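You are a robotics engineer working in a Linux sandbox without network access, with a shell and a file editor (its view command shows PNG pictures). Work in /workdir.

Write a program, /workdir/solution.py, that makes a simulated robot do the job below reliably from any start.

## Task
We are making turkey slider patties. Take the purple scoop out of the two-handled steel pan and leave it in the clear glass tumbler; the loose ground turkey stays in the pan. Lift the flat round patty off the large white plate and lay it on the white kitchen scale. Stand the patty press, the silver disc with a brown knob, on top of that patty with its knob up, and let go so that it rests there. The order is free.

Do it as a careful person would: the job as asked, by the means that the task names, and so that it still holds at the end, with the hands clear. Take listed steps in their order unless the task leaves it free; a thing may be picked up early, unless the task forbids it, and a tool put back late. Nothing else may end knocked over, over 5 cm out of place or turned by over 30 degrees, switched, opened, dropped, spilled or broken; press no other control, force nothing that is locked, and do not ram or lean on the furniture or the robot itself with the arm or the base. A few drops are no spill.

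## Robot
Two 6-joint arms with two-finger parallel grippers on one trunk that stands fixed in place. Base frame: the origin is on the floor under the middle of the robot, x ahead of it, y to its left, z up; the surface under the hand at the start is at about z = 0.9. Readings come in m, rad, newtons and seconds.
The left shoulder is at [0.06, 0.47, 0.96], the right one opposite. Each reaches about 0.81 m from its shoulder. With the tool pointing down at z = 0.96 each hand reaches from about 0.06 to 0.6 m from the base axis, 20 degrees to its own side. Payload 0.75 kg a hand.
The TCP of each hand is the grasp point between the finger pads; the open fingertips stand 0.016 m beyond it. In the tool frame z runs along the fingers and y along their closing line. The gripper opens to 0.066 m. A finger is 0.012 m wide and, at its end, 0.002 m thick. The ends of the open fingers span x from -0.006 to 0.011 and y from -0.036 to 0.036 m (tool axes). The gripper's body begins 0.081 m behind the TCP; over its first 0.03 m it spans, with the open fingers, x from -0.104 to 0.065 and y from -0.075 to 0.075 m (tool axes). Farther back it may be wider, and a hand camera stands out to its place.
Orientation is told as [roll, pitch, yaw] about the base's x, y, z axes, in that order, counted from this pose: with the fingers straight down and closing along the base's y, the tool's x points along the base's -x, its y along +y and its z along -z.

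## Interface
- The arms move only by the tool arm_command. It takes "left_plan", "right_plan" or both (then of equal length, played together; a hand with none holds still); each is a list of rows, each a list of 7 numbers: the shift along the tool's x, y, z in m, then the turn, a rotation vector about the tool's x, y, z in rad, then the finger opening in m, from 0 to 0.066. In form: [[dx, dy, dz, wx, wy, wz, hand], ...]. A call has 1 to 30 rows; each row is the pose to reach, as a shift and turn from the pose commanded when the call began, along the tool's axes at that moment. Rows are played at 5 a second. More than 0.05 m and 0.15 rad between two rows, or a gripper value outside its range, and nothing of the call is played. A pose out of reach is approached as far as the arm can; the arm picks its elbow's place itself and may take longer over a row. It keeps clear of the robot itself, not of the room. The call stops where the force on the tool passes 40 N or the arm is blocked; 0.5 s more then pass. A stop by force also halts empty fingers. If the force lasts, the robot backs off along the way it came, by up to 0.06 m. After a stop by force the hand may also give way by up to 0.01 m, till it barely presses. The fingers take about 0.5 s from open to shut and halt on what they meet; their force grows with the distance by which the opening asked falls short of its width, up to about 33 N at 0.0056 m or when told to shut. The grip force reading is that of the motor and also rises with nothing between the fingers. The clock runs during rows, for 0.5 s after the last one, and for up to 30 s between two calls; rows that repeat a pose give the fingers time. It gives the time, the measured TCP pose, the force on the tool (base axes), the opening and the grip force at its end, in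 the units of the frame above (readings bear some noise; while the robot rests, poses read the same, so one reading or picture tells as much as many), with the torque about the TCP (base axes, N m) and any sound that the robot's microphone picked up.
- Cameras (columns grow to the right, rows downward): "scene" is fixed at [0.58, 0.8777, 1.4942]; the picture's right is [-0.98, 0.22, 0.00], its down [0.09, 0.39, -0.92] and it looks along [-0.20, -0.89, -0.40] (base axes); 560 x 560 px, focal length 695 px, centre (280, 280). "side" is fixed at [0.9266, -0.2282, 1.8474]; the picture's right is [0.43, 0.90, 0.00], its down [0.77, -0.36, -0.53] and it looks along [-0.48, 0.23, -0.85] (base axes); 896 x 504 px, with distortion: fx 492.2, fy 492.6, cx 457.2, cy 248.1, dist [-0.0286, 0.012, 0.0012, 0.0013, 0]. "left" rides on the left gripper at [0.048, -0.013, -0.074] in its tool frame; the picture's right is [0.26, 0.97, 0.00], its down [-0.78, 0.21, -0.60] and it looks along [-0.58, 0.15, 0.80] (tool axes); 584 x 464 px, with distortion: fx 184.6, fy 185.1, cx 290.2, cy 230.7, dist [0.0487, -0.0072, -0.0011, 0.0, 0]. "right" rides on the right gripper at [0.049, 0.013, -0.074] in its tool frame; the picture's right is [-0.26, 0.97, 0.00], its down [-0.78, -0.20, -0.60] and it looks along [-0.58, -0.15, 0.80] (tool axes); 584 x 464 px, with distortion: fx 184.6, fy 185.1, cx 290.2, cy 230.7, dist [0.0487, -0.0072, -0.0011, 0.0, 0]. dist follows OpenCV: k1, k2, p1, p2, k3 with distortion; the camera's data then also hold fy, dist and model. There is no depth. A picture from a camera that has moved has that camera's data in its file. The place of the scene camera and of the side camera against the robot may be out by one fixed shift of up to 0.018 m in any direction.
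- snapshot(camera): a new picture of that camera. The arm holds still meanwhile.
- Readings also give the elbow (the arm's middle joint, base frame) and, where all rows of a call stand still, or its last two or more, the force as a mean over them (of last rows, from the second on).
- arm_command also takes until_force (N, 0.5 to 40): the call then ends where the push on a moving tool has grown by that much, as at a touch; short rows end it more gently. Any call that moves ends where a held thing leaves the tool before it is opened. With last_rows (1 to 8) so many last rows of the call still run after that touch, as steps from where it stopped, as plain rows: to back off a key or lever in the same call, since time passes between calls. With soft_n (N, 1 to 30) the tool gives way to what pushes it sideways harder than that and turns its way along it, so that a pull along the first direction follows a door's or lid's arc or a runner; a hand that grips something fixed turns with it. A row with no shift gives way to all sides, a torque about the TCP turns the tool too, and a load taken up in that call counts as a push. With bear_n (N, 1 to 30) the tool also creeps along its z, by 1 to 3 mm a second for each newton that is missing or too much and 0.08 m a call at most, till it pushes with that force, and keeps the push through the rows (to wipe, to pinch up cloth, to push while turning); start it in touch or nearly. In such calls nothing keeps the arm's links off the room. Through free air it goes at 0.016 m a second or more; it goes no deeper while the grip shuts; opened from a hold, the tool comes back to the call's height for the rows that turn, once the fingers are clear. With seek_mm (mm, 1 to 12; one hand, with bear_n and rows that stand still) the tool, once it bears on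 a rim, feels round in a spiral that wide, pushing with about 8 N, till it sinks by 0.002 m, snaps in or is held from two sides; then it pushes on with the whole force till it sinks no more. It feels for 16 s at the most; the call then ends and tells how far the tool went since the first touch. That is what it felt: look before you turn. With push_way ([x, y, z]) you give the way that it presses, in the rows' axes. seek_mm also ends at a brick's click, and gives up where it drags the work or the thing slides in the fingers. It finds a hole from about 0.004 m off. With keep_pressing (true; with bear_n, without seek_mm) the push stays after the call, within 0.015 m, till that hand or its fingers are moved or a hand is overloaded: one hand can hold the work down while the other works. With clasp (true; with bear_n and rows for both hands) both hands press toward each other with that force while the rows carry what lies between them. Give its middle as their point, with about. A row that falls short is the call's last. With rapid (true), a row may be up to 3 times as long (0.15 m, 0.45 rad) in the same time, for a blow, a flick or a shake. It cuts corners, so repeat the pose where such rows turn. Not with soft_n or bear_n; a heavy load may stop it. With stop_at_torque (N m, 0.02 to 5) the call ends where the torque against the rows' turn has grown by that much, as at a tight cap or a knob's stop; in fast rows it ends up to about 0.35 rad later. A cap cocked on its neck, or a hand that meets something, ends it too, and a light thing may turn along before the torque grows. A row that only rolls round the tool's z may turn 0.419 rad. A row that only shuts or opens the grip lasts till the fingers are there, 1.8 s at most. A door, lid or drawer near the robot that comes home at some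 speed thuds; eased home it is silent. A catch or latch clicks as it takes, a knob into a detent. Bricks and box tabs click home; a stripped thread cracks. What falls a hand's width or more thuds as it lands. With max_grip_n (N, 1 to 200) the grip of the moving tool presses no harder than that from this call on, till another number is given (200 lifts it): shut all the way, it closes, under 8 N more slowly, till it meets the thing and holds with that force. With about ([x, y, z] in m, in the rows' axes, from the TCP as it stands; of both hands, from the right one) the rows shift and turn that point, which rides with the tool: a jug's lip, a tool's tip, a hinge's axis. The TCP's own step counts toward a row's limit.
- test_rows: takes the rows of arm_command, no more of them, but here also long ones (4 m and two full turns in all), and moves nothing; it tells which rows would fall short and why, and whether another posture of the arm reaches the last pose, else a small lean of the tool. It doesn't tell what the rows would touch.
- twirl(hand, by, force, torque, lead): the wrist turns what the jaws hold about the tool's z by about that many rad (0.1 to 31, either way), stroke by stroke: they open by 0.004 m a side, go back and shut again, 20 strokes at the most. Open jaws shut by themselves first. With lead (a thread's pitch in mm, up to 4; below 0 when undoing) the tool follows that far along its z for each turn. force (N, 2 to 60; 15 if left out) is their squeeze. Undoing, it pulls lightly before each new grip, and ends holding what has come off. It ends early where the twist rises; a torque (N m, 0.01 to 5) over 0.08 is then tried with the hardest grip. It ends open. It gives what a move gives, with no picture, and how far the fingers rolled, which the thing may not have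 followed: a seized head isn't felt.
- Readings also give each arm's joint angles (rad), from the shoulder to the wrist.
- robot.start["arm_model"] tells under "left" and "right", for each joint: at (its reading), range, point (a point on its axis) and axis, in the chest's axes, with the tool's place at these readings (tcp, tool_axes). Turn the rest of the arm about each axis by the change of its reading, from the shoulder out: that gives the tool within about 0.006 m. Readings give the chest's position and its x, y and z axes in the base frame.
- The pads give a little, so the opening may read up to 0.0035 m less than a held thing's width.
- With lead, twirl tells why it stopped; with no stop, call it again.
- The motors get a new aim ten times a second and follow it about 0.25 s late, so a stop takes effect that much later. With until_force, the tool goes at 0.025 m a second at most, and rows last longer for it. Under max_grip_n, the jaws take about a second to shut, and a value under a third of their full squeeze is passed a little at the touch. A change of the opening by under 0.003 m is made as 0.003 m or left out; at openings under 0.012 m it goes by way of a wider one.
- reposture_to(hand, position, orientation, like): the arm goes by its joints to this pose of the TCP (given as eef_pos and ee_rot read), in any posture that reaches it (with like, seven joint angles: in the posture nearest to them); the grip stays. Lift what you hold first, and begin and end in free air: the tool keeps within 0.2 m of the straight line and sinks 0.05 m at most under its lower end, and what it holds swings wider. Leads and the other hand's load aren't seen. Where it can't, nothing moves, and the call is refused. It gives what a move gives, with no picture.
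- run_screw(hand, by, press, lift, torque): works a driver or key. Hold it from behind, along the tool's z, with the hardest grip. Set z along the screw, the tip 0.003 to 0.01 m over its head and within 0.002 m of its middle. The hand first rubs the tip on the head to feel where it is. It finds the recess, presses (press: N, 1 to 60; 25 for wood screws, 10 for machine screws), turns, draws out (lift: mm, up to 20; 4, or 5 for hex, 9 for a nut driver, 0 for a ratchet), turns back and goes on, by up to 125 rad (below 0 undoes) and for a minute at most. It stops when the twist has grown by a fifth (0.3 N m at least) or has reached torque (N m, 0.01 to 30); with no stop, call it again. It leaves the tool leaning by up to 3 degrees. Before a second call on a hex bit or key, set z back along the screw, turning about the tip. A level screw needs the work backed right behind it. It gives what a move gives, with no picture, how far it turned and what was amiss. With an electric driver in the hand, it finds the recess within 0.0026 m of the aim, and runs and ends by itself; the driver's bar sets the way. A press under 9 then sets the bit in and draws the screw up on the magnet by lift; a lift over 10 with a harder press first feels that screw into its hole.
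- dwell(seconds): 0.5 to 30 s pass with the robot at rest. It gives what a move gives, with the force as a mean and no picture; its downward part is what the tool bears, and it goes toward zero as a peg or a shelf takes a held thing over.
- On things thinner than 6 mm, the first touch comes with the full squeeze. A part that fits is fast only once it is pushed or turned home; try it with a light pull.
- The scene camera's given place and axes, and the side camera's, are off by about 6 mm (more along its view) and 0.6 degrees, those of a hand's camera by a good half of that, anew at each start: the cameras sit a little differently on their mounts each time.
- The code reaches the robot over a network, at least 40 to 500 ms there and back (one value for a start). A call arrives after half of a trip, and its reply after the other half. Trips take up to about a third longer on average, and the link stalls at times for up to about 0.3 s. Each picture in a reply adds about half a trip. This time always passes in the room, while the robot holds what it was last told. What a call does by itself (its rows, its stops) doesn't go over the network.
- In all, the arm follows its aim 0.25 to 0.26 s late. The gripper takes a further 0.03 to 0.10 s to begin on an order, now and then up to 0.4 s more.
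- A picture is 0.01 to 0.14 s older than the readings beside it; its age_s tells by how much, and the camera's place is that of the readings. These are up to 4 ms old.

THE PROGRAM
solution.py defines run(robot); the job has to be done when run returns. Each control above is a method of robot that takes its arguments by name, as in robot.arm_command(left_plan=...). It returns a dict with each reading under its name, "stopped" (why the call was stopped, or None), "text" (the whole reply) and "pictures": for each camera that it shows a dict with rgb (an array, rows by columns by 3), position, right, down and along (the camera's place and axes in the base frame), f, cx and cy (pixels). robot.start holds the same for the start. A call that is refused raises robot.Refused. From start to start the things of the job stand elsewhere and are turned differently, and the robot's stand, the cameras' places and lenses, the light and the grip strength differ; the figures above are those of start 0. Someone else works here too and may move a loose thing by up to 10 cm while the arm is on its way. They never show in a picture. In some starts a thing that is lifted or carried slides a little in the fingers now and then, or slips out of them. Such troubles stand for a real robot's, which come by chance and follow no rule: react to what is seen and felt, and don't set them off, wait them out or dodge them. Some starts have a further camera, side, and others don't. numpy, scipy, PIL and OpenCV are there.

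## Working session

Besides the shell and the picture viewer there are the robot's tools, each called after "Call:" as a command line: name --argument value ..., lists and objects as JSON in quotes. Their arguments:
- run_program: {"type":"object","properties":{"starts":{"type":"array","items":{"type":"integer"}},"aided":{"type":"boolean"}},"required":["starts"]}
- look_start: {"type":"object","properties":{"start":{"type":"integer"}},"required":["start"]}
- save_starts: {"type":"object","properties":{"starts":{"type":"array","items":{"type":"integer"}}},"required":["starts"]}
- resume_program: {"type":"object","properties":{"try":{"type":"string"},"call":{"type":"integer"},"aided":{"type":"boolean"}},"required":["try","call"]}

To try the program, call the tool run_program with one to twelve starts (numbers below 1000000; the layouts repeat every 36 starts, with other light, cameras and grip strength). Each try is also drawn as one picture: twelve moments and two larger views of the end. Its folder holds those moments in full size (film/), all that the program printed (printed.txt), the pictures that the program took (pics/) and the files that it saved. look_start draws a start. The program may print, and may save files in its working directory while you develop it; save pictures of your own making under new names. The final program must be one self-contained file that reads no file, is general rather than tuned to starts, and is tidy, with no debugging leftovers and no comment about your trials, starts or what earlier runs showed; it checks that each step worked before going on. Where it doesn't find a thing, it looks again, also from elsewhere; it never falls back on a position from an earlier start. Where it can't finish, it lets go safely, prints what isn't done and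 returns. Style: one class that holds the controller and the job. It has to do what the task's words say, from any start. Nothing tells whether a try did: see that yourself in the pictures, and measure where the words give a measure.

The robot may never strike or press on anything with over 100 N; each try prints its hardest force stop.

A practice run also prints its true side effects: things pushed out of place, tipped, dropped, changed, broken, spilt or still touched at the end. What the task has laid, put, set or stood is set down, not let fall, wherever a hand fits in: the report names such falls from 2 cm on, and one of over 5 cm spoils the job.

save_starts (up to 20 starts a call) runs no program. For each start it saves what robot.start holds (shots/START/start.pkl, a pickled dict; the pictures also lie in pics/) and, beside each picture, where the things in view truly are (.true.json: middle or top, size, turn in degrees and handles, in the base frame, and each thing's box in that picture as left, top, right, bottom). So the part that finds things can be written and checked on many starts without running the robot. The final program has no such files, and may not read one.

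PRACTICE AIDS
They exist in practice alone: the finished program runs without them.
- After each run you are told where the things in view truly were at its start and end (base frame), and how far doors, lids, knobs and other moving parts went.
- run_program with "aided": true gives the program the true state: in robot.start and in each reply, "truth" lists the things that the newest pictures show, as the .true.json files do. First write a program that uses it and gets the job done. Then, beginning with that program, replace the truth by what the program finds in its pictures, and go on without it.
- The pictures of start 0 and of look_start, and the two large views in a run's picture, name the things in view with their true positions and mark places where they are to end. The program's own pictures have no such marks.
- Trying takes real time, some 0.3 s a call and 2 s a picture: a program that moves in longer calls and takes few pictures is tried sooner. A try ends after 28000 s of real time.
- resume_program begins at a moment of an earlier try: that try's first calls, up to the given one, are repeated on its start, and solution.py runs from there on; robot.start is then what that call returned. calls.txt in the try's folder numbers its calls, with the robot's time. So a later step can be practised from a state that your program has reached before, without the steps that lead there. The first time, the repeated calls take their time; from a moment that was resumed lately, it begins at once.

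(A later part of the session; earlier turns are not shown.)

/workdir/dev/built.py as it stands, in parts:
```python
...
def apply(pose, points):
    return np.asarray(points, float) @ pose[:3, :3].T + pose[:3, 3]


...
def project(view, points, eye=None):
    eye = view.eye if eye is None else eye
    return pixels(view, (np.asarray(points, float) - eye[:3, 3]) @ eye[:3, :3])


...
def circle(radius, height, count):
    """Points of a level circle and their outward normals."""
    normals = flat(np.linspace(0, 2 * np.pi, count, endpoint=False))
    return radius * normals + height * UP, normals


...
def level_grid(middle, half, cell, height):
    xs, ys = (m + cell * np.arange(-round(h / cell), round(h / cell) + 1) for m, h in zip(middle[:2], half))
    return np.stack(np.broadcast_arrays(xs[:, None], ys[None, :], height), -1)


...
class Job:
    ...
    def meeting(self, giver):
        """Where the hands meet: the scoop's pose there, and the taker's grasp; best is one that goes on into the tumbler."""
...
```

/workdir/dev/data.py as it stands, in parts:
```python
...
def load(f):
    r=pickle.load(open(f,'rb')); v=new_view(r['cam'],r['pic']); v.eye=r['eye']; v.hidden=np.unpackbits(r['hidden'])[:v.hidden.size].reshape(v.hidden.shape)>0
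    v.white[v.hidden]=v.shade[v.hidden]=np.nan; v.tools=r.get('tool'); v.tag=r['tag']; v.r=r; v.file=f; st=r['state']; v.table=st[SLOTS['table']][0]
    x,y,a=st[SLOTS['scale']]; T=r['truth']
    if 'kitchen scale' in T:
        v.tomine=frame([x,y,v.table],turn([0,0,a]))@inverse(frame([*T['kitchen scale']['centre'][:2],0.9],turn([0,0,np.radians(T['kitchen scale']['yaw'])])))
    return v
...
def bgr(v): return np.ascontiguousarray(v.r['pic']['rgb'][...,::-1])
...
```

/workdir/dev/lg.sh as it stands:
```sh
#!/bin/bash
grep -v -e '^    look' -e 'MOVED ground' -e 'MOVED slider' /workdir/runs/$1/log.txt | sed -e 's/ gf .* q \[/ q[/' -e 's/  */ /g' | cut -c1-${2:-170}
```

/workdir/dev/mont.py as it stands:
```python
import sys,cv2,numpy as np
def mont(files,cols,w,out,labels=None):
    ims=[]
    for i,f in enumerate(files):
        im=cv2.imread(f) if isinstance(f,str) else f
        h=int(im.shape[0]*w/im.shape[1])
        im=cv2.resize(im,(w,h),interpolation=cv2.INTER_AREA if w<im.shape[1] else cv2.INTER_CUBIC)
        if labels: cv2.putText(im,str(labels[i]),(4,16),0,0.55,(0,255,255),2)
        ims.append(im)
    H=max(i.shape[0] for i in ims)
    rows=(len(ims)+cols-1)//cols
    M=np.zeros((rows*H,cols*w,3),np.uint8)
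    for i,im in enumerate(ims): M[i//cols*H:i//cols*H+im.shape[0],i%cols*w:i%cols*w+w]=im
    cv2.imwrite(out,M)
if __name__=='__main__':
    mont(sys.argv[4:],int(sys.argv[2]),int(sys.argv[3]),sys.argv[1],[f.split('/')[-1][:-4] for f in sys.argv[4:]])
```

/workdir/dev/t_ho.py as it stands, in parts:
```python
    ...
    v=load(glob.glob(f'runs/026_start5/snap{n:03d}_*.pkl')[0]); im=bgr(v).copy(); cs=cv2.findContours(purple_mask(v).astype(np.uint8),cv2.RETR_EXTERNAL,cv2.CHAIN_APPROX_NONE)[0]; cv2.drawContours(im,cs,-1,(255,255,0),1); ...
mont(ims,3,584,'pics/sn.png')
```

Call:
run_program --starts '[84,85,86,87,88,89,90,91,92,93,94,95]' --aided true

```text
start 84: the program ran to its end; ended at 472 s after 263 calls; force stops 0; side effects: none; picture: runs/032_start84/film.png
truly, at the start (base frame, m): purple portion scoop middle [0.654, -0.123, 0.984], turned 45.0 degrees; tumbler middle [0.461, 0.122, 0.946], turned -101.0 degrees; turkey patty middle [0.45, -0.38, 0.915]; kitchen scale pan top [0.37, -0.112, 0.918], turned 0.0 degrees; patty press middle [0.298, 0.102, 0.937], turned 6.0 degrees; kitchen scale middle [0.37, -0.13, 0.909], turned 0.0 degrees; kitchen scale tare button middle [0.425, -0.216, 0.919], slid to -0.0 (shut 0.0, open 0.002); white patty plate middle [0.45, -0.38, 0.912], turned -90.0 degrees
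truly, at the end (base frame, m): purple portion scoop middle [0.461, 0.097, 0.976], turned 93.0 degrees; tumbler middle [0.461, 0.122, 0.946], turned -101.0 degrees; kitchen scale pan top [0.37, -0.112, 0.918], turned 0.0 degrees; patty press middle [0.37, -0.099, 0.97], turned -13.0 degrees; white patty plate middle [0.449, -0.38, 0.912], turned -90.0 degrees
truly, parts that move: kitchen scale tare button slides from 0 (shut) to 2 (open) mm: -0 at the start, -0 to -0 on the way, -0 at the end

start 85: the program ran to its end; ended at 764 s after 396 calls; force stops 0; side effects: none; picture: runs/032_start85/film.png
truly, at the start (base frame, m): purple portion scoop middle [0.654, -0.123, 0.984], turned 45.0 degrees; tumbler middle [0.449, 0.149, 0.946], turned -65.0 degrees; turkey patty middle [0.45, -0.38, 0.915]; kitchen scale pan top [0.37, -0.112, 0.918], turned 0.0 degrees; patty press middle [0.299, 0.175, 0.937], turned -20.0 degrees; kitchen scale middle [0.37, -0.13, 0.909], turned 0.0 degrees; kitchen scale tare button middle [0.425, -0.216, 0.919], slid to -0.0 (shut 0.0, open 0.002); white patty plate middle [0.45, -0.38, 0.912], turned -90.0 degrees
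truly, at the end (base frame, m): purple portion scoop middle [0.441, 0.126, 0.976], turned 70.0 degrees; tumbler middle [0.449, 0.149, 0.946], turned -65.0 degrees; turkey patty middle [0.37, -0.109, 0.927]; kitchen scale pan top [0.37, -0.112, 0.918], turned 0.0 degrees; patty press middle [0.369, -0.109, 0.975], turned -54.0 degrees; white patty plate middle [0.454, -0.378, 0.912], turned -87.0 degrees
truly, parts that move: kitchen scale tare button slides from 0 (shut) to 2 (open) mm: -0 at the start, -0 to -0 on the way, -0 at the end

start 86: the program ran to its end; ended at 1021 s after 609 calls; force stops 0; side effects: none; picture: runs/032_start86/film.png
truly, at the start (base frame, m): purple portion scoop middle [0.654, -0.023, 0.984], turned 45.0 degrees; tumbler middle [0.465, 0.282, 0.946], turned 145.0 degrees; turkey patty middle [0.45, -0.28, 0.915]; kitchen scale pan top [0.37, -0.012, 0.918], turned 0.0 degrees; patty press middle [0.298, 0.207, 0.937], turned 0.0 degrees; kitchen scale middle [0.37, -0.03, 0.909], turned 0.0 degrees; kitchen scale tare button middle [0.425, -0.116, 0.919], slid to -0.0 (shut 0.0, open 0.002); white patty plate middle [0.45, -0.28, 0.912], turned -90.0 degrees
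truly, at the end (base frame, m): purple portion scoop middle [0.444, 0.268, 0.976], turned 34.0 degrees; tumbler middle [0.465, 0.282, 0.946], turned 145.0 degrees; turkey patty middle [0.389, -0.21, 0.927]; kitchen scale pan top [0.37, -0.012, 0.918], turned 0.0 degrees; patty press middle [0.298, 0.207, 0.937], turned 0.0 degrees; white patty plate middle [0.458, -0.289, 0.912], turned -91.0 degrees
truly, parts that move: kitchen scale tare button slides from 0 (shut) to 2 (open) mm: -0 at the start, -0 to -0 on the way, -0 at the end

start 87: the program ran to its end; ended at 548 s after 272 calls; force stops 0; side effects: none; picture: runs/032_start87/film.png
truly, at the start (base frame, m): purple portion scoop middle [0.654, -0.023, 0.984], turned 45.0 degrees; tumbler middle [0.473, 0.294, 0.946], turned -20.0 degrees; turkey patty middle [0.45, -0.28, 0.915]; kitchen scale pan top [0.37, -0.012, 0.918], turned 0.0 degrees; patty press middle [0.33, 0.235, 0.937], turned 54.0 degrees; kitchen scale middle [0.37, -0.03, 0.909], turned 0.0 degrees; white patty plate middle [0.45, -0.28, 0.912], turned -90.0 degrees; kitchen scale tare button middle [0.425, -0.116, 0.919], slid to -0.0 (shut 0.0, open 0.002)
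truly, at the end (base frame, m): purple portion scoop middle [0.451, 0.282, 0.976], turned 29.0 degrees; tumbler middle [0.473, 0.294, 0.946], turned -20.0 degrees; turkey patty middle [0.365, -0.012, 0.926]; kitchen scale pan top [0.37, -0.012, 0.918], turned 0.0 degrees; patty press middle [0.363, -0.012, 0.973], turned 39.0 degrees; white patty plate middle [0.45, -0.28, 0.912], turned -90.0 degrees
truly, parts that move: kitchen scale tare button slides from 0 (shut) to 2 (open) mm: -0 at the start, -0 to -0 on the way, -0 at the end

start 88: the program ran to its end; ended at 556 s after 295 calls; force stops 0; side effects: none; picture: runs/032_start88/film.png
truly, at the start (base frame, m): purple portion scoop middle [0.654, -0.023, 0.984], turned 45.0 degrees; tumbler middle [0.467, 0.223, 0.946], turned -18.0 degrees; turkey patty middle [0.45, -0.28, 0.915]; kitchen scale pan top [0.37, -0.012, 0.918], turned 0.0 degrees; patty press middle [0.291, 0.245, 0.937], turned -159.0 degrees; kitchen scale middle [0.37, -0.03, 0.909], turned 0.0 degrees; kitchen scale tare button middle [0.425, -0.116, 0.919], slid to -0.0 (shut 0.0, open 0.002); white patty plate middle [0.45, -0.28, 0.912], turned -90.0 degrees
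truly, at the end (base frame, m): purple portion scoop middle [0.46, 0.199, 0.976], turned 76.0 degrees; tumbler middle [0.467, 0.223, 0.946], turned -18.0 degrees; turkey patty middle [0.371, -0.01, 0.926]; kitchen scale pan top [0.37, -0.012, 0.918], turned 0.0 degrees; patty press middle [0.371, -0.011, 0.973], turned -173.0 degrees; white patty plate middle [0.45, -0.28, 0.912], turned -90.0 degrees
truly, parts that move: kitchen scale tare button slides from 0 (shut) to 2 (open) mm: -0 at the start, -0 to -0 on the way, -0 at the end

start 89: the program ran to its end; ended at 1787 s after 876 calls; force stops 0; side effects: none; picture: runs/032_start89/film.png
truly, at the start (base frame, m): purple portion scoop middle [0.654, -0.073, 0.984], turned 45.0 degrees; tumbler middle [0.45, 0.126, 0.946], turned -53.0 degrees; turkey patty middle [0.45, -0.33, 0.915]; kitchen scale pan top [0.37, -0.062, 0.918], turned 0.0 degrees; patty press middle [0.31, 0.185, 0.937], turned 145.0 degrees; kitchen scale middle [0.37, -0.08, 0.909], turned 0.0 degrees; kitchen scale tare button middle [0.425, -0.166, 0.919], slid to -0.0 (shut 0.0, open 0.002); white patty plate middle [0.45, -0.33, 0.912], turned -90.0 degrees
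truly, at the end (base frame, m): purple portion scoop middle [0.427, 0.132, 0.977], turned -20.0 degrees; tumbler middle [0.45, 0.126, 0.946], turned -53.0 degrees; turkey patty middle [0.378, -0.06, 0.926]; kitchen scale pan top [0.37, -0.062, 0.918], turned 0.0 degrees; patty press middle [0.372, -0.079, 0.969], turned 144.0 degrees; white patty plate middle [0.456, -0.338, 0.912], turned -92.0 degrees
truly, parts that move: kitchen scale tare button slides from 0 (shut) to 2 (open) mm: -0 at the start, -0 to -0 on the way, -0 at the end

start 90: the program ran to its end; ended at 1138 s after 482 calls; force stops 0; side effects: scoop was dropped, not set down; picture: runs/032_start90/film.png
truly, at the start (base frame, m): purple portion scoop middle [0.654, -0.123, 0.984], turned 45.0 degrees; tumbler middle [0.496, 0.168, 0.946], turned -174.0 degrees; turkey patty middle [0.45, -0.38, 0.915]; kitchen scale pan top [0.37, -0.112, 0.918], turned 0.0 degrees; patty press middle [0.326, 0.081, 0.937], turned 72.0 degrees; kitchen scale middle [0.37, -0.13, 0.909], turned 0.0 degrees; kitchen scale tare button middle [0.425, -0.216, 0.919], slid to -0.0 (shut 0.0, open 0.002); white patty plate middle [0.45, -0.38, 0.912], turned -90.0 degrees
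truly, at the end (base frame, m): purple portion scoop middle [0.681, -0.084, 0.952], turned 132.0 degrees; tumbler middle [0.496, 0.168, 0.946], turned -174.0 degrees; turkey patty middle [0.366, -0.107, 0.926]; kitchen scale pan top [0.37, -0.112, 0.918], turned 0.0 degrees; patty press middle [0.366, -0.107, 0.974], turned 46.0 degrees; white patty plate middle [0.447, -0.382, 0.912], turned -91.0 degrees
truly, parts that move: kitchen scale tare button slides from 0 (shut) to 2 (open) mm: -0 at the start, -0 to -0 on the way, -0 at the end

start 91: the program crashed; ended at 226 s after 124 calls; force stops 0; side effects: patty press is still touched; picture: runs/032_start91/film.png
truly, at the start (base frame, m): purple portion scoop middle [0.654, -0.023, 0.984], turned 45.0 degrees; tumbler middle [0.513, 0.26, 0.946], turned 0.0 degrees; turkey patty middle [0.45, -0.28, 0.915]; kitchen scale pan top [0.37, -0.012, 0.918], turned 0.0 degrees; patty press middle [0.285, 0.165, 0.937], turned 107.0 degrees; kitchen scale middle [0.37, -0.03, 0.909], turned 0.0 degrees; kitchen scale tare button middle [0.425, -0.116, 0.919], slid to -0.0 (shut 0.0, open 0.002); white patty plate middle [0.45, -0.28, 0.912], turned -90.0 degrees
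truly, at the end (base frame, m): purple portion scoop middle [0.654, -0.023, 0.984], turned 45.0 degrees; tumbler middle [0.513, 0.26, 0.946], turned 0.0 degrees; turkey patty middle [0.368, -0.011, 0.926]; kitchen scale pan top [0.37, -0.012, 0.918], turned 0.0 degrees; patty press middle [0.369, -0.007, 0.973], turned 103.0 degrees; kitchen scale middle [0.37, -0.03, 0.909], turned 0.0 degrees; kitchen scale tare button middle [0.425, -0.116, 0.919], slid to -0.0 (shut 0.0, open 0.002); white patty plate middle [0.446, -0.279, 0.912], turned -93.0 degrees; ground turkey lump middle [0.669, 0.06, 0.934]; ground turkey scrap middle [0.665, 0.106, 0.935]; ground turkey lump middle [0.714, 0.031, 0.941]; ground turkey scrap middle [0.694, 0.113, 0.923]; parsley leaf middle [0.722, -0.026, 0.92], turned -90.0 degrees; ground turkey lump middle [0.711, 0.091, 0.927]; ground turkey lump middle [0.741, 0.002, 0.942]; ground turkey lump middle [0.736, 0.056, 0.94]
truly, parts that move: kitchen scale tare button slides from 0 (shut) to 2 (open) mm: -0 at the start, -0 to -0 on the way, -0 at the end
Traceback (most recent call last):
  File "/workdir/dev/devjob.py", line 90, in g
    try: f(robot)
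         ~^^^^^^^
  File "solution.py", line 17, in run
    j=Drop(robot); j.left=dict(patty=0.12+0.012*(n%12),press=0.07+0.02*((5*n)%12),scoop=0.06+0.012*((7*n)%12)); print('VARIANT',j.left); j.run()
                                                                                                                                         ~~~~~^^
  File "/workdir/dev/built.py", line 1424, in run
    tries[lack] = self.persist(steps[lack])
                  ~~~~~~~~~~~~^^^^^^^^^^^^^
  File "/workdir/dev/built.py", line 1409, in persist
    done = self.attempt(step)
  File "/workdir/dev/devjob.py", line 85, in attempt
    print('STEP',step.__name__); r=super().attempt(step,*a); print('  ->',r); return r
                                   ~~~~~~~~~~~~~~~^^^^^^^^^
  File "/workdir/dev/built.py", line 1401, in attempt
    return step(*arguments)
  File "/workdir/dev/built.py", line 1199, in stand_press
    self.glide(hand, self.over_patty(hand, seat, hold, 0.012), 0.006)
    ~~~~~~~~~~^^^^^^^^^^^^^^^^^^^^^^^^^^^^^^^^^^^^^^^^^^^^^^^^^^^^^^^
  File "/workdir/dev/devjob.py", line 57, in glide
    try: super().glide(h,goal,*a,**k)
         ~~~~~~~~~~~~~^^^^^^^^^^^^^^^
  File "/workdir/dev/built.py", line 682, in glide
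    self.follow(hand, postures, free)
    ~~~~~~~~~~~^^^^^^^^^^^^^^^^^^^^^^
  File "solution.py", line 9, in follow
    p=forward(h,q); s.left[n]-=distance(at,p)[0]; at=p
                    ^^^^^^^^^^^^^^^^^^^^^^^^^^^^
TypeError: unsupported operand type(s) for -: 'NoneType' and 'float'

start 92: the program ran to its end; ended at 2315 s after 997 calls; force stops 0; side effects: none; picture: runs/032_start92/film.png
truly, at the start (base frame, m): purple portion scoop middle [0.654, -0.123, 0.984], turned 45.0 degrees; tumbler middle [0.534, 0.174, 0.946], turned -25.0 degrees; turkey patty middle [0.45, -0.38, 0.915]; kitchen scale pan top [0.37, -0.112, 0.918], turned 0.0 degrees; patty press middle [0.299, 0.115, 0.937], turned 85.0 degrees; kitchen scale middle [0.37, -0.13, 0.909], turned 0.0 degrees; kitchen scale tare button middle [0.425, -0.216, 0.919], slid to -0.0 (shut 0.0, open 0.002); white patty plate middle [0.45, -0.38, 0.912], turned -90.0 degrees
truly, at the end (base frame, m): purple portion scoop middle [0.706, -0.064, 0.957], turned 76.0 degrees; tumbler middle [0.534, 0.174, 0.946], turned -25.0 degrees; turkey patty middle [0.37, -0.109, 0.927]; kitchen scale pan top [0.37, -0.105, 0.918], turned 0.0 degrees; patty press middle [0.333, 0.015, 0.949], turned 69.0 degrees; white patty plate middle [0.45, -0.38, 0.912], turned -90.0 degrees
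truly, parts that move: kitchen scale tare button slides from 0 (shut) to 2 (open) mm: -0 at the start, -0 to -0 on the way, -0 at the end

start 93: the program ran to its end; ended at 1849 s after 881 calls; force stops 0; side effects: patty press was let fall 3 cm into its place; picture: runs/032_start93/film.png
truly, at the start (base frame, m): purple portion scoop middle [0.654, -0.023, 0.984], turned 45.0 degrees; tumbler middle [0.486, 0.149, 0.946], turned -159.0 degrees; turkey patty middle [0.45, -0.28, 0.915]; kitchen scale pan top [0.37, -0.012, 0.918], turned 0.0 degrees; patty press middle [0.334, 0.236, 0.937], turned 101.0 degrees; kitchen scale middle [0.37, -0.03, 0.909], turned 0.0 degrees; kitchen scale tare button middle [0.425, -0.116, 0.919], slid to -0.0 (shut 0.0, open 0.002); white patty plate middle [0.45, -0.28, 0.912], turned -90.0 degrees
truly, at the end (base frame, m): purple portion scoop middle [0.486, 0.124, 0.976], turned 90.0 degrees; tumbler middle [0.486, 0.149, 0.946], turned -159.0 degrees; turkey patty middle [0.369, -0.014, 0.927]; kitchen scale pan top [0.37, -0.012, 0.918], turned 0.0 degrees; patty press middle [0.366, 0.025, 0.967], turned 86.0 degrees; white patty plate middle [0.45, -0.28, 0.912], turned -90.0 degrees
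truly, parts that move: kitchen scale tare button slides from 0 (shut) to 2 (open) mm: -0 at the start, -0 to -0 on the way, -0 at the end

start 94: the program ran to its end; ended at 864 s after 543 calls; force stops 0; side effects: none; picture: runs/032_start94/film.png
truly, at the start (base frame, m): purple portion scoop middle [0.654, -0.323, 0.984], turned 45.0 degrees; tumbler middle [0.474, -0.07, 0.946], turned -48.0 degrees; turkey patty middle [0.45, -0.58, 0.915]; kitchen scale pan top [0.37, -0.312, 0.918], turned 0.0 degrees; patty press middle [0.32, -0.029, 0.937], turned -106.0 degrees; kitchen scale middle [0.37, -0.33, 0.909], turned 0.0 degrees; kitchen scale tare button middle [0.425, -0.416, 0.919], slid to -0.0 (shut 0.0, open 0.002); white patty plate middle [0.45, -0.58, 0.912], turned -90.0 degrees
truly, at the end (base frame, m): purple portion scoop middle [0.464, -0.058, 0.985], turned -43.0 degrees; tumbler middle [0.474, -0.07, 0.946], turned -48.0 degrees; turkey patty middle [0.373, -0.319, 0.926]; kitchen scale pan top [0.37, -0.312, 0.918], turned 0.0 degrees; patty press middle [0.378, -0.322, 0.972], turned -139.0 degrees; kitchen scale tare button middle [0.425, -0.416, 0.919], slid to -0.0 (shut 0.0, open 0.002); white patty plate middle [0.457, -0.589, 0.912], turned -94.0 degrees; kitchen scale middle [0.37, -0.33, 0.909], turned 0.0 degrees
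truly, parts that move: kitchen scale tare button slides from 0 (shut) to 2 (open) mm: -0 at the start, -0 to -0 on the way, -0 at the end

start 95: the program ran to its end; ended at 730 s after 366 calls; force stops 0; side effects: none; picture: runs/032_start95/film.png
truly, at the start (base frame, m): purple portion scoop middle [0.704, -0.173, 0.984], turned 45.0 degrees; tumbler middle [0.501, 0.074, 0.946], turned 91.0 degrees; turkey patty middle [0.5, -0.43, 0.915]; kitchen scale pan top [0.42, -0.162, 0.918], turned 0.0 degrees; patty press middle [0.334, 0.096, 0.937], turned -172.0 degrees; kitchen scale middle [0.42, -0.18, 0.909], turned 0.0 degrees; kitchen scale tare button middle [0.475, -0.266, 0.919], slid to -0.0 (shut 0.0, open 0.002); white patty plate middle [0.5, -0.43, 0.912], turned -90.0 degrees
truly, at the end (base frame, m): purple portion scoop middle [0.495, 0.05, 0.976], turned 76.0 degrees; tumbler middle [0.501, 0.074, 0.946], turned 91.0 degrees; turkey patty middle [0.442, -0.224, 0.927]; kitchen scale pan top [0.42, -0.162, 0.918], turned 0.0 degrees; patty press middle [0.334, 0.096, 0.937], turned -172.0 degrees; white patty plate middle [0.5, -0.43, 0.912], turned -90.0 degrees; kitchen scale tare button middle [0.475, -0.266, 0.919], slid to -0.0 (shut 0.0, open 0.002)
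truly, parts that move: kitchen scale tare button slides from 0 (shut) to 2 (open) mm: -0 at the start, -0 to -0 on the way, -0 at the end
```

```bash
cd /workdir; cat > dev/ev2.sh <<'E'
#!/bin/bash
# compact events: dev/ev2.sh RUN_glob
cd /workdir; for d in runs/$1*; do echo -n "== ${d#runs/}: "; dev/lg.sh ${d#runs/} 200 | grep -E "MOVED (patty press|tumbler|kitchen|white|steel|turkey)|STOP.*(force|blocked)|SHORT|SOUND|^[a-z_]+:|Done|Not done|meeting|Trace|DROP|truth scoop" | sed -e 's/ tools .*//' -e 's/purple portion //' -e "s/'//g" -e 's/ miss.*//' -e 's/meeting.*/HO/' -e 's/move_scoop: the/ms:/' -e 's/lay_patty: the/lp:/' -e 's/stand_press: the/sp:/' -e 's/MOVED \([a-z ]*\)\[[^]]*\] ->/\1->/' -e 's/\(\.[0-9][0-9][0-9]\)[0-9]*/\1/g' -e 's/ call [0-9]*//' -e 's/is not in the \(.\).* hand/lost \1/' -e 's/0\././g' -e 's/,//g' | grep -v 'truth scoop.*\.984' | awk '{c[$0]++; if(c[$0]<=2)print}' | sed -e 's/  */ /g' | tr '\n' '|' | cut -c1-${2:-900}; echo; done
E
chmod +x dev/ev2.sh; dev/ev2.sh 032
```

```text
== 032_start84:  DROP patty [ .426 -.311 .987] z[ .01 -.01 1. ]|lp: patty lost r| DROP press [.314 .051 .962] z[.02 .04 1. ]|sp: press lost r| patty press -> [.37 -.101 .971] 4| DROP scoop [ .637 -.137 1.034] z[ .42 .41 -.81]|ms: scoop lost r| truth scoop {centre: [.661 -.124 .982] yaw: 47.0 tilt: 51}|Done.|

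== 032_start85:  DROP patty [ .379 -.309 .960] z[-.02 -. 1. ]|lp: patty lost r|lp: patty lost r| turkey patty -> [.38 -.316 .924] None| turkey patty -> [.38 -.319 .924] None|sp: patty is not on the scale|sp: patty is not on the scale|ms: scoop lost r| truth scoop {centre: [.662 -.124 .981] yaw: 48.0 tilt: 50}| turkey patty -> [.37 -.109 .928] None| DROP press [.336 .033 .975] z[.02 .02 1. ]|sp: press lost r|Done.|

== 032_start86:  DROP patty [ .370 -.210 .961] z[-.01 -.01 1. ]|lp: patty lost r|lp: patty lost r|sp: patty is not on the scale|sp: patty is not on the scale| DROP scoop [ .625 -.047 1.073] z[ .44 .44 -.78]|ms: scoop lost r| truth scoop {centre: [.66 -.022 .982] yaw: 39.0 tilt: 51}|Not done: the patty is not on the scale; the press is not on the patty|

== 032_start87:  DROP patty [ .359 -.188 .962 ] z[-.02 -.01 1. ]|lp: patty lost r| DROP press [.333 .138 .988] z[ .02 -.01 1. ]|sp: press lost l| DROP scoop [ .624 -.009 1.104] z[ .44 .38 -.81]|ms: scoop lost l| truth scoop {centre: [.648 .002 .98] yaw: 2.0 tilt: 52}|Done.|

== 032_start88: lp: patty lost r| DROP patty [ .381 -.203 .965] z[-.05 -.02 1. ]|lp: patty lost r| DROP press [.360 .048 .999 ] z[ .01 -.02 1. ]|sp: press lost l| DROP scoop [ .637 -.038 1.089] z[ .48 .47 -.74]|ms: scoop lost r| truth scoop {centre: [.662 -.024 .981] yaw: 41.0 tilt: 51}|Done.|

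== 032_start89: lp: patty lost r| DROP patty [ .374 -.256 .962] z[-.02 -. 1. ]|lp: patty lost r|lp: patty is no longer where it was| DROP press [.325 .112 .976] z[ .01 -.02 1. ]|sp: press lost l| patty press -> [.323 .21 .938] 0|sp: press is no longer where it was| patty press -> [.369 -.07 .971] 5| patty press -> [.371 -.075 .97] 12| patty press -> [.372 -.079 .969] 17|sp: press is not to be seen| DROP scoop [ .597 -.084 1.137] z[ .45 .49 -.75]|ms: scoop lost r| truth scoop {centre: [.605 -.212 .908] yaw: -5.0 tilt: 7}|sp: press is not to be seen|Not done: the press is not on the patty|

== 032_start90:  DROP patty [ .413 -.226 .991] z[-.02 -. 1. ]|lp: patty lost r|lp: patty lost r| turkey patty -> [.366 -.107 .929] None| patty press -> [.376 .151 .938] 0|sp: press is no longer where it was|sp: press lost l| DROP scoop [ .627 -.147 1.109] z[ .43 .41 -.8 ]|ms: scoop lost r| truth scoop {centre: [.55 -.208 .915] yaw: -16.0 tilt: 1}|ms: scoop lost r| white patty plate -> [.447 -.382 .912] 0| truth scoop {centre: [.681 -.084 .952] yaw: 132.0 tilt: 164}|ms: scoop is out of reach| truth scoop {centre: [.681 -.084 .952] yaw: 132.0 tilt: 164}|ms: scoop is out of reach|Not done: the scoop is not in the tumbler|

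== 032_start91:  DROP patty [ .404 -.130 .99 ] z[-.07 -.02 1. ]|lp: patty lost r| turkey patty -> [.368 -.011 .927] None| DROP press [ .368 -.011 .988 ] z[ .01 -.01 1. ]|Traceback (most recentlast):|

== 032_start92:  DROP patty [ .405 -.216 .985] z[-.04 -. 1. ]|lp: patty lost r| turkey patty -> [.37 -.109 .928] None| kitchen scale -> [.37 -.123 .909] 0| kitchen scale tare button -> [.424 -.21 .919] None| DROP press [ .339 -.000 .978] z[.01 .03 1. ]|sp: press lost r|sp: press is not to be seen|sp: press is not to be seen| DROP scoop [ .619 -.125 1.113] z[ .41 .46 -.79]|ms: scoop lost r| truth scoop {centre: [.706 -.064 .957] yaw: 76.0 tilt: 16}|ms: scoop is out of reach| truth scoop {centre: [.706 -.064 .957] yaw: 76.0 tilt: 16}|ms: scoop is out of reach|Not done: the press is not on the patty; the scoop is not in the tumbler|

== 032_start93:  DROP patty [ .350 -.127 .964] z[-.08 -.03 1. ]|lp: patty lost r| DROP press [.367 .008 .999] z[ .02 -.01 1. ]|sp: press lost l|sp: press is not to be seen|sp: press is not to be seen| DROP scoop [ .628 -.046 1.068] z[ .45 .41 -.79]|ms: scoop lost r| truth scoop {centre: [.659 -.027 1.001] yaw: 47.0 tilt: 34}|Not done: the press is not on the patty|

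== 032_start94: lp: patty lost r|lp: patty lost r| DROP patty [ .380 -.505 .966] z[-.03 .01 1. ]| turkey patty -> [.385 -.51 .926] None|sp: patty is not on the scale|sp: patty is not on the scale| DROP scoop [ .601 -.333 1.146] z[ .39 .41 -.82]|ms: scoop lost r| truth scoop {centre: [.533 -.42 .913] yaw: -68.0 tilt: 179}| turkey patty -> [.385 -.508 .926] None| turkey patty -> [.365 -.529 .927] None| turkey patty -> [.362 -.533 .927] None| turkey patty -> [.372 -.318 .928] None| DROP press [ .336 -.117 .983] z[. .01 1. ]|sp: press lost r| patty press -> [.376 -.32 .973] 4|Done.|

== 032_start95:  DROP patty [ .438 -.236 .991] z[-.05 . 1. ]|lp: patty lost r|lp: patty is out of reach|lp: patty is out of reach|sp: patty is not on the scale|sp: patty is not on the scale| DROP scoop [ .675 -.218 1.091] z[ .42 .45 -.79]|ms: scoop lost r| truth scoop {centre: [.725 -.166 .999] yaw: 37.0 tilt: 26}| steel mixing pan -> [.805 -.098 .969] 0|Not done: the patty is not on the scale; the press is not on the patty|
```

```bash
cd /workdir; for s in 88 89 94; do echo "== $s"; dev/lg.sh 032_start$s 220 | awk '/STEP lay_patty/{p=1} /DROP/{p=0} p' | grep -E "holds|grip [lr]|lay_patty:|STOP" | head -14 | sed -e 's/z\[[^]]*\]//' -e 's/ q\[.*//' | cut -c1-150; done
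```

```text
== 88
 grip r t=107.8 [ 0.4568 -0.2924 1.0497] gap 0.066
 STOP stopped in row 2 (right hand): the held thing left the tool; the commanded pose is now the [array([-0.39, -0.47, 1.55, 0.06, 1.86, -0.11]), arra
 holds right patty True 0.0395 [ 0.4567 -0.2803 0.9227]  miss [ 0.3 -3.3 7.9] top 12 corners [-3, 1, 2, 1]
 grip r t=122.7 [ 0.4612 -0.2785 0.9261] gap 0.0393
 holds right patty True 0.0393 [ 0.4569 -0.2803 0.9229]  miss [ 0.5 -3.3 8.1] top 12 corners [-3, 1, 1, 1]
 holds right patty False 0.0387 [ 0.454 -0.2748 0.9523]  miss [-1.7 -2. 38.5] top 11 corners [-3, -1, 1, -7]
lay_patty: the patty is not in the right hand
 holds right patty False 0.0387 [ 0.454 -0.2747 0.9522]  miss [-1.7 -2. 38.5] top 11 corners [-3, -1, 1, -7]
 grip r t=129.0 [ 0.4588 -0.2725 0.9559] gap 0.0658
 grip r t=138.3 [ 0.4572 -0.2889 1.0518] gap 0.0658
 STOP stopped in row 2 (right hand): the held thing left the tool; the commanded pose is now the [array([-0.38, -0.47, 1.55, 0.06, 1.86, -0.11]), arra
 holds right patty True 0.0341 [ 0.4549 -0.2729 0.924 ]  miss [ 0.5 -1.8 9.1] top 13 corners [-4, 0, 1, 1]
 grip r t=153.3 [ 0.4578 -0.2726 0.9237] gap 0.0341
 holds right patty True 0.0341 [ 0.4551 -0.2727 0.9243]  miss [-0.3 -1.6 9.4] top 13 corners [-4, 0, 1, 1]
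== 89
 grip r t=101.4 [ 0.4499 -0.3408 1.0481] gap 0.066
 STOP stopped in row 2 (right hand): the held thing left the tool; the commanded pose is now the [array([-0.36, -0.47, 1.55, -0.02, 1.86, -0.03]), arr
 holds right patty True 0.0384 [ 0.4502 -0.3312 0.9224]  miss [-2.8 -2.5 8.2] top 12 corners [-4, -1, 3, 1]
 grip r t=115.0 [ 0.4549 -0.329 0.9245] gap 0.0382
 holds right patty True 0.0382 [ 0.4505 -0.3312 0.9226]  miss [-3.5 -2.5 8.4] top 12 corners [-4, -1, 2, 1]
 holds right patty False 0.0411 [ 0.4503 -0.33 0.9556]  miss [-0.8 -3.3 42.4] top 11 corners [-3, -2, 1, 1]
lay_patty: the patty is not in the right hand
 holds right patty False 0.0411 [ 0.4503 -0.3301 0.9556]  miss [-0.8 -3.3 42.4] top 11 corners [-3, -2, 1, 1]
 grip r t=120.9 [ 0.4543 -0.3285 0.9587] gap 0.066
 grip r t=129.5 [ 0.4513 -0.3439 1.051 ] gap 0.066
 STOP stopped in row 3 (right hand): the held thing left the tool; the commanded pose is now the [array([-0.36, -0.47, 1.54, -0.02, 1.86, -0.04]), arr
 holds right patty True 0.0338 [ 0.4487 -0.3287 0.9214]  miss [-3.4 -1.9 6.2] top 12 corners [-6, -1, 0, 1]
 grip r t=143.3 [ 0.4523 -0.3272 0.921 ] gap 0.0337
 holds right patty True 0.0337 [ 0.4489 -0.3286 0.9217]  miss [-3.2 -1.8 6.5] top 12 corners [-6, -1, 0, 1]
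== 94
 grip r t=101.5 [ 0.4446 -0.5946 1.0523] gap 0.0659
 grip r t=112.7 [ 0.4551 -0.5828 0.9241] gap 0.0389
 holds right patty False 0.0389 [ 0.4524 -0.5809 0.924 ]  miss [-1.1 0.3 5.9] top 12 corners [1, -3, 2, 0]
lay_patty: the patty is not in the right hand
 holds right patty True 0.0389 [ 0.4524 -0.5809 0.924 ]  miss [-1.1 0.3 5.9] top 12 corners [1, -3, 2, 0]
 grip r t=117.5 [ 0.4553 -0.5803 0.9242] gap 0.0656
 grip r t=124.3 [ 0.4459 -0.5907 1.0653] gap 0.0656
 grip r t=135.7 [ 0.4557 -0.5784 0.9231] gap 0.0354
 holds right patty False 0.0354 [ 0.4523 -0.5786 0.9232]  miss [-1.4 -2.4 5.1] top 11 corners [0, 3, 2, -1]
lay_patty: the patty is not in the right hand
 holds right patty True 0.0354 [ 0.4523 -0.5786 0.9232]  miss [-1.4 -2.4 5.1] top 11 corners [0, 3, 2, -1]
 grip r t=141.1 [ 0.4565 -0.5776 0.9238] gap 0.0659
 grip r t=148.0 [ 0.4464 -0.5923 1.0639] gap 0.0659
 grip r t=160.1 [ 0.4562 -0.5758 0.923 ] gap 0.0338
```

```bash
cd /workdir; cat dev/t_hc.py; cat dev/data.py; grep -n "look\|holds" runs/032_start94/log.txt | sed -n 18,40p | cut -c1-50 | tr '\n' ' ' | sed 's/  */ /g'
```

```text
from data import *
import re
for d in sorted(glob.glob('runs/03[01]*')):
    L=[l for l in open(d+'/log.txt') if 'MOVED' not in l]; out=[]
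    for a,b in zip(L,L[1:]):
        if 'holds right patty' in b:
            n=int(a.split()[1]); v=load(glob.glob(f'{d}/snap{n:03d}*')[0]); z=float(re.findall(r'miss \[(.*?)\]',b)[0].split()[2])
            uv=project(v,apply(v.tools['right'],level_grid((-0.018,0),(0.004,0.008),0.002,0.002))); r,g,bl=(np.median(sample(v.rgb[...,k],uv)) for k in range(3))
            s=f"{'H' if z<14 else 'x'}{r:.2f}/{bl/r:.2f}"
            if not out or abs(r-last)>0.04: out.append(s)
            last=r
    print(d[5:],*out)
import sys,glob,pickle; sys.path.insert(0,'/workdir/dev')
from built import *
from mont import mont
np.set_printoptions(precision=4,suppress=True,linewidth=200)
def load(f):
    r=pickle.load(open(f,'rb')); v=new_view(r['cam'],r['pic']); v.eye=r['eye']; v.hidden=np.unpackbits(r['hidden'])[:v.hidden.size].reshape(v.hidden.shape)>0
    v.white[v.hidden]=v.shade[v.hidden]=np.nan; v.tools=r.get('tool'); v.tag=r['tag']; v.r=r; v.file=f; st=r['state']; v.table=st[SLOTS['table']][0]
    x,y,a=st[SLOTS['scale']]; T=r['truth']
    if 'kitchen scale' in T:
        v.tomine=frame([x,y,v.table],turn([0,0,a]))@inverse(frame([*T['kitchen scale']['centre'][:2],0.9],turn([0,0,np.radians(T['kitchen scale']['yaw'])])))
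    return v
def mine(v,n): return apply(v.tomine,v.r['truth'][n]['centre'])
def bgr(v): return np.ascontiguousarray(v.r['pic']['rgb'][...,::-1])
def cropat(v,p,size,im=None):
    uv=project(v,p); w=int(size*v.K[0,0]/np.linalg.norm(p-v.eye[:3,3]))
    return cv2.getRectSubPix(bgr(v) if im is None else im,(2*w,2*w),tuple(map(float,uv)))
29: look 17 right ['plate'] 33: look 18 right ['plate'] 35: look 19 right ['plate'] 40: look 20 right [] 41: holds right patty False 0.0389 [ 0.4524 -0.5 45: look 21 right [] 46: holds right patty True 0.0389 [ 0.4524 -0.58 56: look 22 right ['plate'] 60: look 23 right ['plate'] 62: look 24 right ['plate'] 67: look 25 right [] 68: holds right patty False 0.0354 [ 0.4523 -0.5 72: look 26 right [] 73: holds right patty True 0.0354 [ 0.4523 -0.57 83: look 27 right ['plate'] 87: look 28 right ['plate'] 89: look 29 right ['plate'] 94: look 30 right [] 95: holds right patty True 0.0338 [ 0.4539 -0.57 98: look 31 right ['plate'] 99: holds right patty True 0.0332 [ 0.455 -0.57 101: look 32 right ['plate'] 102: holds right patty False 0.0346 [ 0.3801 -0. 
```

```bash
cd /workdir; sed -i 's#runs/03\[01\]\*#runs/032*#' dev/t_hc.py; PYTHONPATH=$PYTHONPATH:dev python3 dev/t_hc.py | cut -c1-200; cat > dev/t_hv.py <<'E'
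from data import *
ims=[]
for a in sys.argv[1:]:
    d,n=a.split(':'); v=load(glob.glob(f'runs/{d}/snap{int(n):03d}*')[0]); im=bgr(v).copy()
    uv=project(v,apply(v.tools['right'],level_grid((-0.018,0),(0.004,0.008),0.002,0.002))).reshape(-1,2)
    for p in uv[::4]: cv2.circle(im,tuple(int(x) for x in p),1,(0,255,0),-1)
    c=uv.mean(0); im=cv2.resize(cv2.getRectSubPix(im,(260,260),tuple(map(float,c))),(390,390)); cv2.putText(im,a[4:],(4,16),0,0.55,(255,0,0),1); ims.append(im)
while len(ims)%4: ims.append(ims[0]*0)
cv2.imwrite('pics/sn.png',np.vstack([np.hstack(ims[i:i+4]) for i in range(0,len(ims),4)]))
E
PYTHONPATH=$PYTHONPATH:dev python3 dev/t_hv.py 032_start94:20 032_start94:25 032_start94:31 032_start94:32
```

```text
032_start84 H0.99/0.33 H0.99/0.36
032_start85 H0.80/0.24 H0.87/0.24 H0.76/0.24 x1.00/0.84 H0.83/0.40 H0.97/0.80 H0.87/0.29 x0.96/0.80 H0.84/0.31 H0.99/0.71 H0.82/0.29 H0.89/0.50
032_start86 H0.78/0.32 x0.93/0.75 x1.00/0.76 H0.69/0.27 x0.93/0.78 x0.99/0.78 H0.61/0.22 x0.99/0.78 H0.62/0.23 x0.99/0.79 x0.95/0.78 H0.60/0.23 x0.93/0.79 x0.97/0.79 H0.64/0.23 x0.88/0.78 H0.60/0.23 x
032_start87 H0.66/0.25 H0.74/0.28 x0.88/0.76 H0.58/0.21 H0.70/0.22 H0.84/0.29
032_start88 H0.65/0.21 x0.92/0.86 H0.64/0.24 H0.68/0.24 x0.94/0.81 H0.64/0.23 H0.75/0.27
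032_start89 H0.99/0.30 H0.96/0.25
032_start90 H0.79/0.26 H0.70/0.24 H0.77/0.24 x0.13/0.14 H0.65/0.21 x0.12/0.11 H0.56/0.22
032_start91 H0.89/0.25 x0.22/0.22 H0.94/0.28 H0.88/0.26
032_start92 H0.88/0.29 H0.80/0.28 H0.90/0.29 x0.21/0.25 H0.78/0.25 H0.74/0.21
032_start93 H0.60/0.22 H0.74/0.23 x0.82/0.83 x0.88/0.83 H0.68/0.25
032_start94 H0.38/0.18 H0.43/0.19 H0.39/0.19 H0.45/0.21 H0.41/0.23 H0.49/0.24 x1.00/0.86 H0.86/0.36 H0.94/0.78 H1.00/0.82 H0.73/0.28 H0.65/0.27 x0.96/0.81 H0.70/0.25 H0.75/0.29 H0.98/0.80 H0.70/0.24 H
032_start95 H0.83/0.24 x0.20/0.22
```

View /workdir/pics/sn.png

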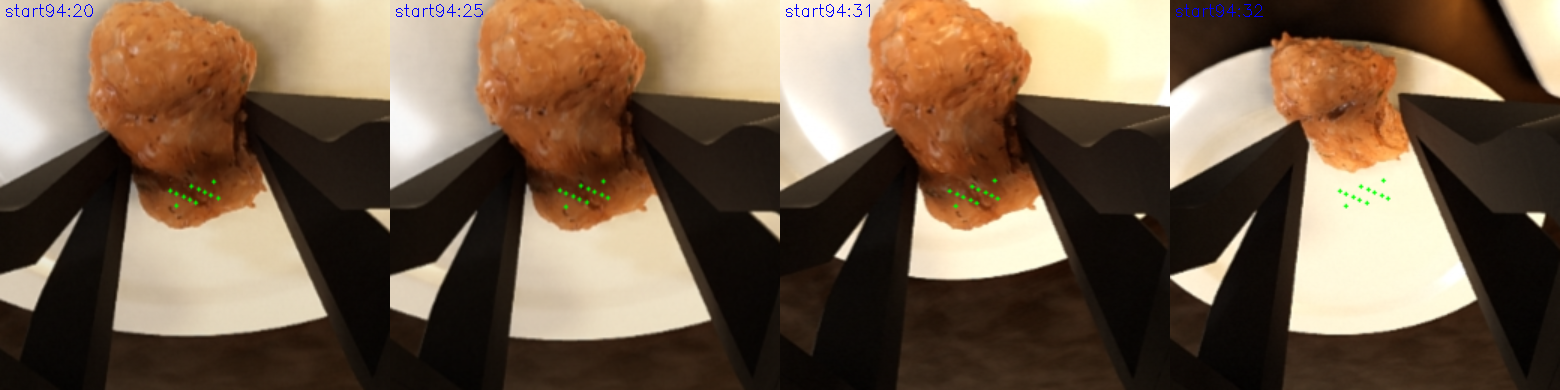

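```bash
cd /workdir; grep -v "MOVED ground\|MOVED slider" runs/032_start86/log.txt | awk '/DROP patty/{p=1} p' | head -62 | tail -54 | sed -e 's/z\[[^]]*\]//' -e 's/ gf .*//' -e 's/  */ /g' | grep -v "STOP\|MARK\|STEP\|->.None" | cut -c1-150
```

```text
 holds right patty False 0.0391 [ 0.3715 -0.2088 0.9627] miss [-5.1 6.3 39. ] top 16 corners [-8, 5, 8, -6]
 grip r t=130.9 [ 0.3761 -0.2084 0.9623] gap 0.066
 look 25 right ['scale', 'plate']
 spot patty n=1 half 0.12 -> [ 0.3754 -0.2134 0.9214] miss [-1.1 1.7 -2.4] (0.0s)
 look 26 right ['scale', 'plate']
 spot patty n=1 half 0.12 -> [ 0.3754 -0.213 0.9215] miss [-1.1 2.1 -2.4] (0.0s)
 grip r t=139.6 [ 0.3818 -0.2253 1.0565] gap 0.066
 travel r t=140.8 [ 0.3768 -0.2115 1.0159] err [-1. -0.4 1.6] [ 0.1 -0.3 -0. ] gap 0.066
 look 27 right ['scale', 'plate']
 travel r t=142.0 [ 0.3778 -0.2111 1.0149] err [-0.2 0. 0.7] [ 0.1 -0.2 0. ] gap 0.066
 look 28 right ['plate', 'scale']
 glide r t=143.9 [ 0.3798 -0.2103 0.983 ] err [ 1.9 0.9 -0.1] [0.1 0. 0.1] gap 0.066
 glide r t=145.7 [ 0.3781 -0.2104 0.9639] err [-0. 0.7 0.8] [ 0.1 -0.1 -0. ] gap 0.066
 glide r t=147.9 [ 0.3785 -0.2123 0.9393] err [ 0.4 -1.2 0.2] [-0.1 0.1 -0.1] gap 0.066
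 grip r t=151.3 [ 0.3784 -0.2128 0.9372] gap 0.0331
 look 29 right ['plate']
 holds right patty True 0.0331 [ 0.3756 -0.2136 0.9289] miss [-1.3 1.4 5.5] top 17 corners [-8, 6, 10, -8]
 glide r t=153.3 [ 0.3802 -0.2102 0.9531] err [2.1 1. 2. ] [-0. -0.1 0.2] gap 0.0355
 glide r t=155.3 [ 0.379 -0.2111 0.9773] err [ 0.9 0. -1.8] [-0.2 0.1 0.2] gap 0.0355
 look 30 right ['plate']
 holds right patty False 0.0355 [ 0.3763 -0.2119 0.9692] miss [-1.6 2.1 45.8] top 16 corners [-8, 6, 9, -7]
lay_patty: the patty is not in the right hand
 look 31 right ['plate']
 holds right patty False 0.0355 [ 0.3764 -0.2119 0.9692] miss [-1.6 2.1 45.8] top 16 corners [-8, 6, 9, -7]
 grip r t=157.0 [ 0.3789 -0.2114 0.9793] gap 0.0655
 look 32 right ['plate', 'scale']
 spot patty n=1 half 0.12 -> [ 0.3768 -0.2119 0.921 ] miss [-1.1 2.1 -2.4] (0.0s)
 look 33 right ['plate', 'scale']
 spot patty n=1 half 0.12 -> [ 0.3768 -0.2115 0.921 ] miss [-1.1 2.6 -2.3] (0.0s)
 grip r t=165.5 [ 0.3846 -0.2232 1.0604] gap 0.0655
 travel r t=166.7 [ 0.3809 -0.2091 1.0166] err [1.8 0.5 2.7] [ 0. 0.3 -0.3] gap 0.0655
 look 34 right ['plate', 'scale']
 travel r t=168.0 [ 0.3788 -0.2094 1.0121] err [ 0.1 -0.3 -1.6] [-0.1 0.3 0.1] gap 0.0655
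 look 35 right ['plate', 'scale']
 glide r t=169.8 [ 0.379 -0.2078 0.9831] err [0. 1.4 0.4] [ 0. -0.4 0. ] gap 0.0655
 glide r t=171.6 [ 0.3784 -0.2096 0.9624] err [-0.6 -0.5 -0.3] [-0.2 -0.1 -0.1] gap 0.0655
 glide r t=173.6 [ 0.3792 -0.211 0.9387] err [ 0.2 -1.9 0. ] [ 0. -0.2 0.4] gap 0.0655
 grip r t=178.2 [ 0.3753 -0.2073 0.9363] gap 0.0329
 look 36 right []
 holds right patty True 0.0329 [ 0.373 -0.2077 0.9285] miss [-5.1 3.2 3.3] top 15 corners [-6, 2, 7, -2]
 look 37 right []
 holds right patty True 0.0312 [ 0.3753 -0.2096 0.9349] miss [-3.7 2.3 6.7] top 17 corners [-10, 2, 10, -3]
 glide r t=182.7 [ 0.3773 -0.208 0.9495] err [-1.7 1.1 -1.2] [0.1 0.1 0.3] gap 0.0312
 glide r t=184.7 [ 0.3789 -0.2102 0.9764] err [-0. -1.1 -2.2] [0.1 0.2 0. ] gap 0.031
 look 38 right []
```

```bash
cd /workdir; grep -v "MOVED ground\|MOVED slider" runs/032_start89/log.txt | awk '/MOVED patty press.*0.323/{p=1} p' | awk '/not to be seen/{exit} 1' | sed -e 's/z\[[^]]*\]//' -e 's/ gf .*//' -e 's/ tools.*//' -e 's/  */ /g' | grep -v "STOP\|MARK\|STEP\|->.None$" | cut -c1-130 | head -52 | awk '/look/{printf "%s%s ",$2,substr($3,1,2); next} 1'; for s in 92 93; do grep -B12 -m1 "spot press.*None" runs/032_start$s/log.txt | grep -v "MOVED ground" | tail -6 | cut -c1-100; done
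```

```text
 MOVED patty press [0.324, 0.113, 0.938] -> [0.323, 0.21, 0.938] 0 call 189
 travel r t=323.1 [0.311 0.0816 1.0068] err [-0.5 -1.6 -3.9] [-0.8 0.3 0.2] gap 0.066
63ri stand_press: the press is no longer where it was
64le 65le 66le  spot press n=3 half 0.12 -> None (0.3s)
67ri 68ri 69ri 70le 71le 72le 73sc 74si  spot press n=8 half 0.6 -> [0.3232 0.2103 0.9354] miss [-1.5 0.2 -0.5] (2.1s)
75le 76le 77le  spot press n=3 half 0.12 -> [0.3242 0.2103 0.9374] miss [-0.5 0.2 1.5] (0.3s)
78ri  spot patty n=1 half 0.12 -> [ 0.3754 -0.0632 0.925 ] miss [-3.3 -3.3 0. ] (0.0s)
 grip l t=406.1 [0.269 0.5502 1.2028] gap 0.066
 travel l t=409.5 [0.3064 0.2381 1.0085] err [ 0.7 0.3 -2.2] [ 0.4 -0.7 0. ] gap 0.066
79le  glide l t=411.5 [0.3163 0.2197 0.9779] err [-1.4 0.2 0.4] [ 0.2 -0.1 -0.3] gap 0.066
 glide l t=413.3 [0.322 0.2078 0.9605] err [-1.7 -1.9 -0.6] [ 0.3 0.1 -0.5] gap 0.066
 grip l t=414.7 [0.3234 0.2073 0.9614] gap 0.0381
 holds left press True 0.0381 [0.3248 0.2098 0.9383] miss [0.1 0.6 2.3] 
 glide l t=416.7 [0.319 0.2074 0.9847] err [-4.7 -2.3 -6.4] [ 1.2 0.6 -1. ] gap 0.0381
 travel l t=420.9 [ 0.3703 -0.0665 1.0099] err [-3.8 -1. -9.6] [ 1. 0.3 -0.3] gap 0.0381
80le 81sc 82si  holds left press True 0.0381 [ 0.3716 -0.0638 0.9868] miss [1.8 0.1 1.9] 
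 glide l t=422.5 [ 0.3705 -0.068 0.998 ] err [-3.6 -2.3 -8.5] [ 0.6 0.2 -0.7] gap 0.0381
 set_down goal [ 0.3741 -0.0657 0.9945]
 MOVED patty press [0.37, -0.066, 0.971] -> [0.369, -0.07, 0.971] 5 call 241
 grip l t=425.1 [ 0.3721 -0.0674 0.9936] gap 0.066
 MOVED patty press [0.369, -0.07, 0.971] -> [0.371, -0.075, 0.97] 12 call 242
 glide l t=427.1 [ 0.3594 -0.0444 1.0279] err [ 1.5 -1. -7.2] [0.3 0.2 0.1] gap 0.066
 -> False
 MOVED patty press [0.371, -0.075, 0.97] -> [0.372, -0.079, 0.969] 17 call 243
83ri 84ri 85ri  spot press n=3 half 0.12 -> None (0.3s)
86ri 87ri 88ri 89le MARK mark_06_stand_press.pkl 122 t 227.3
STEP stand_press
    look 39 right []
    look 40 right ['scale']
    look 41 right ['scale']
   spot press n=3 half 0.12 -> None (0.3s)
MARK mark_06_stand_press.pkl 123 t 222.3
STEP stand_press
    look 38 left ['scale', 'plate']
    look 39 left ['scale', 'plate']
    look 40 left ['scale', 'plate']
   spot press n=3 half 0.12 -> None (0.3s)
```

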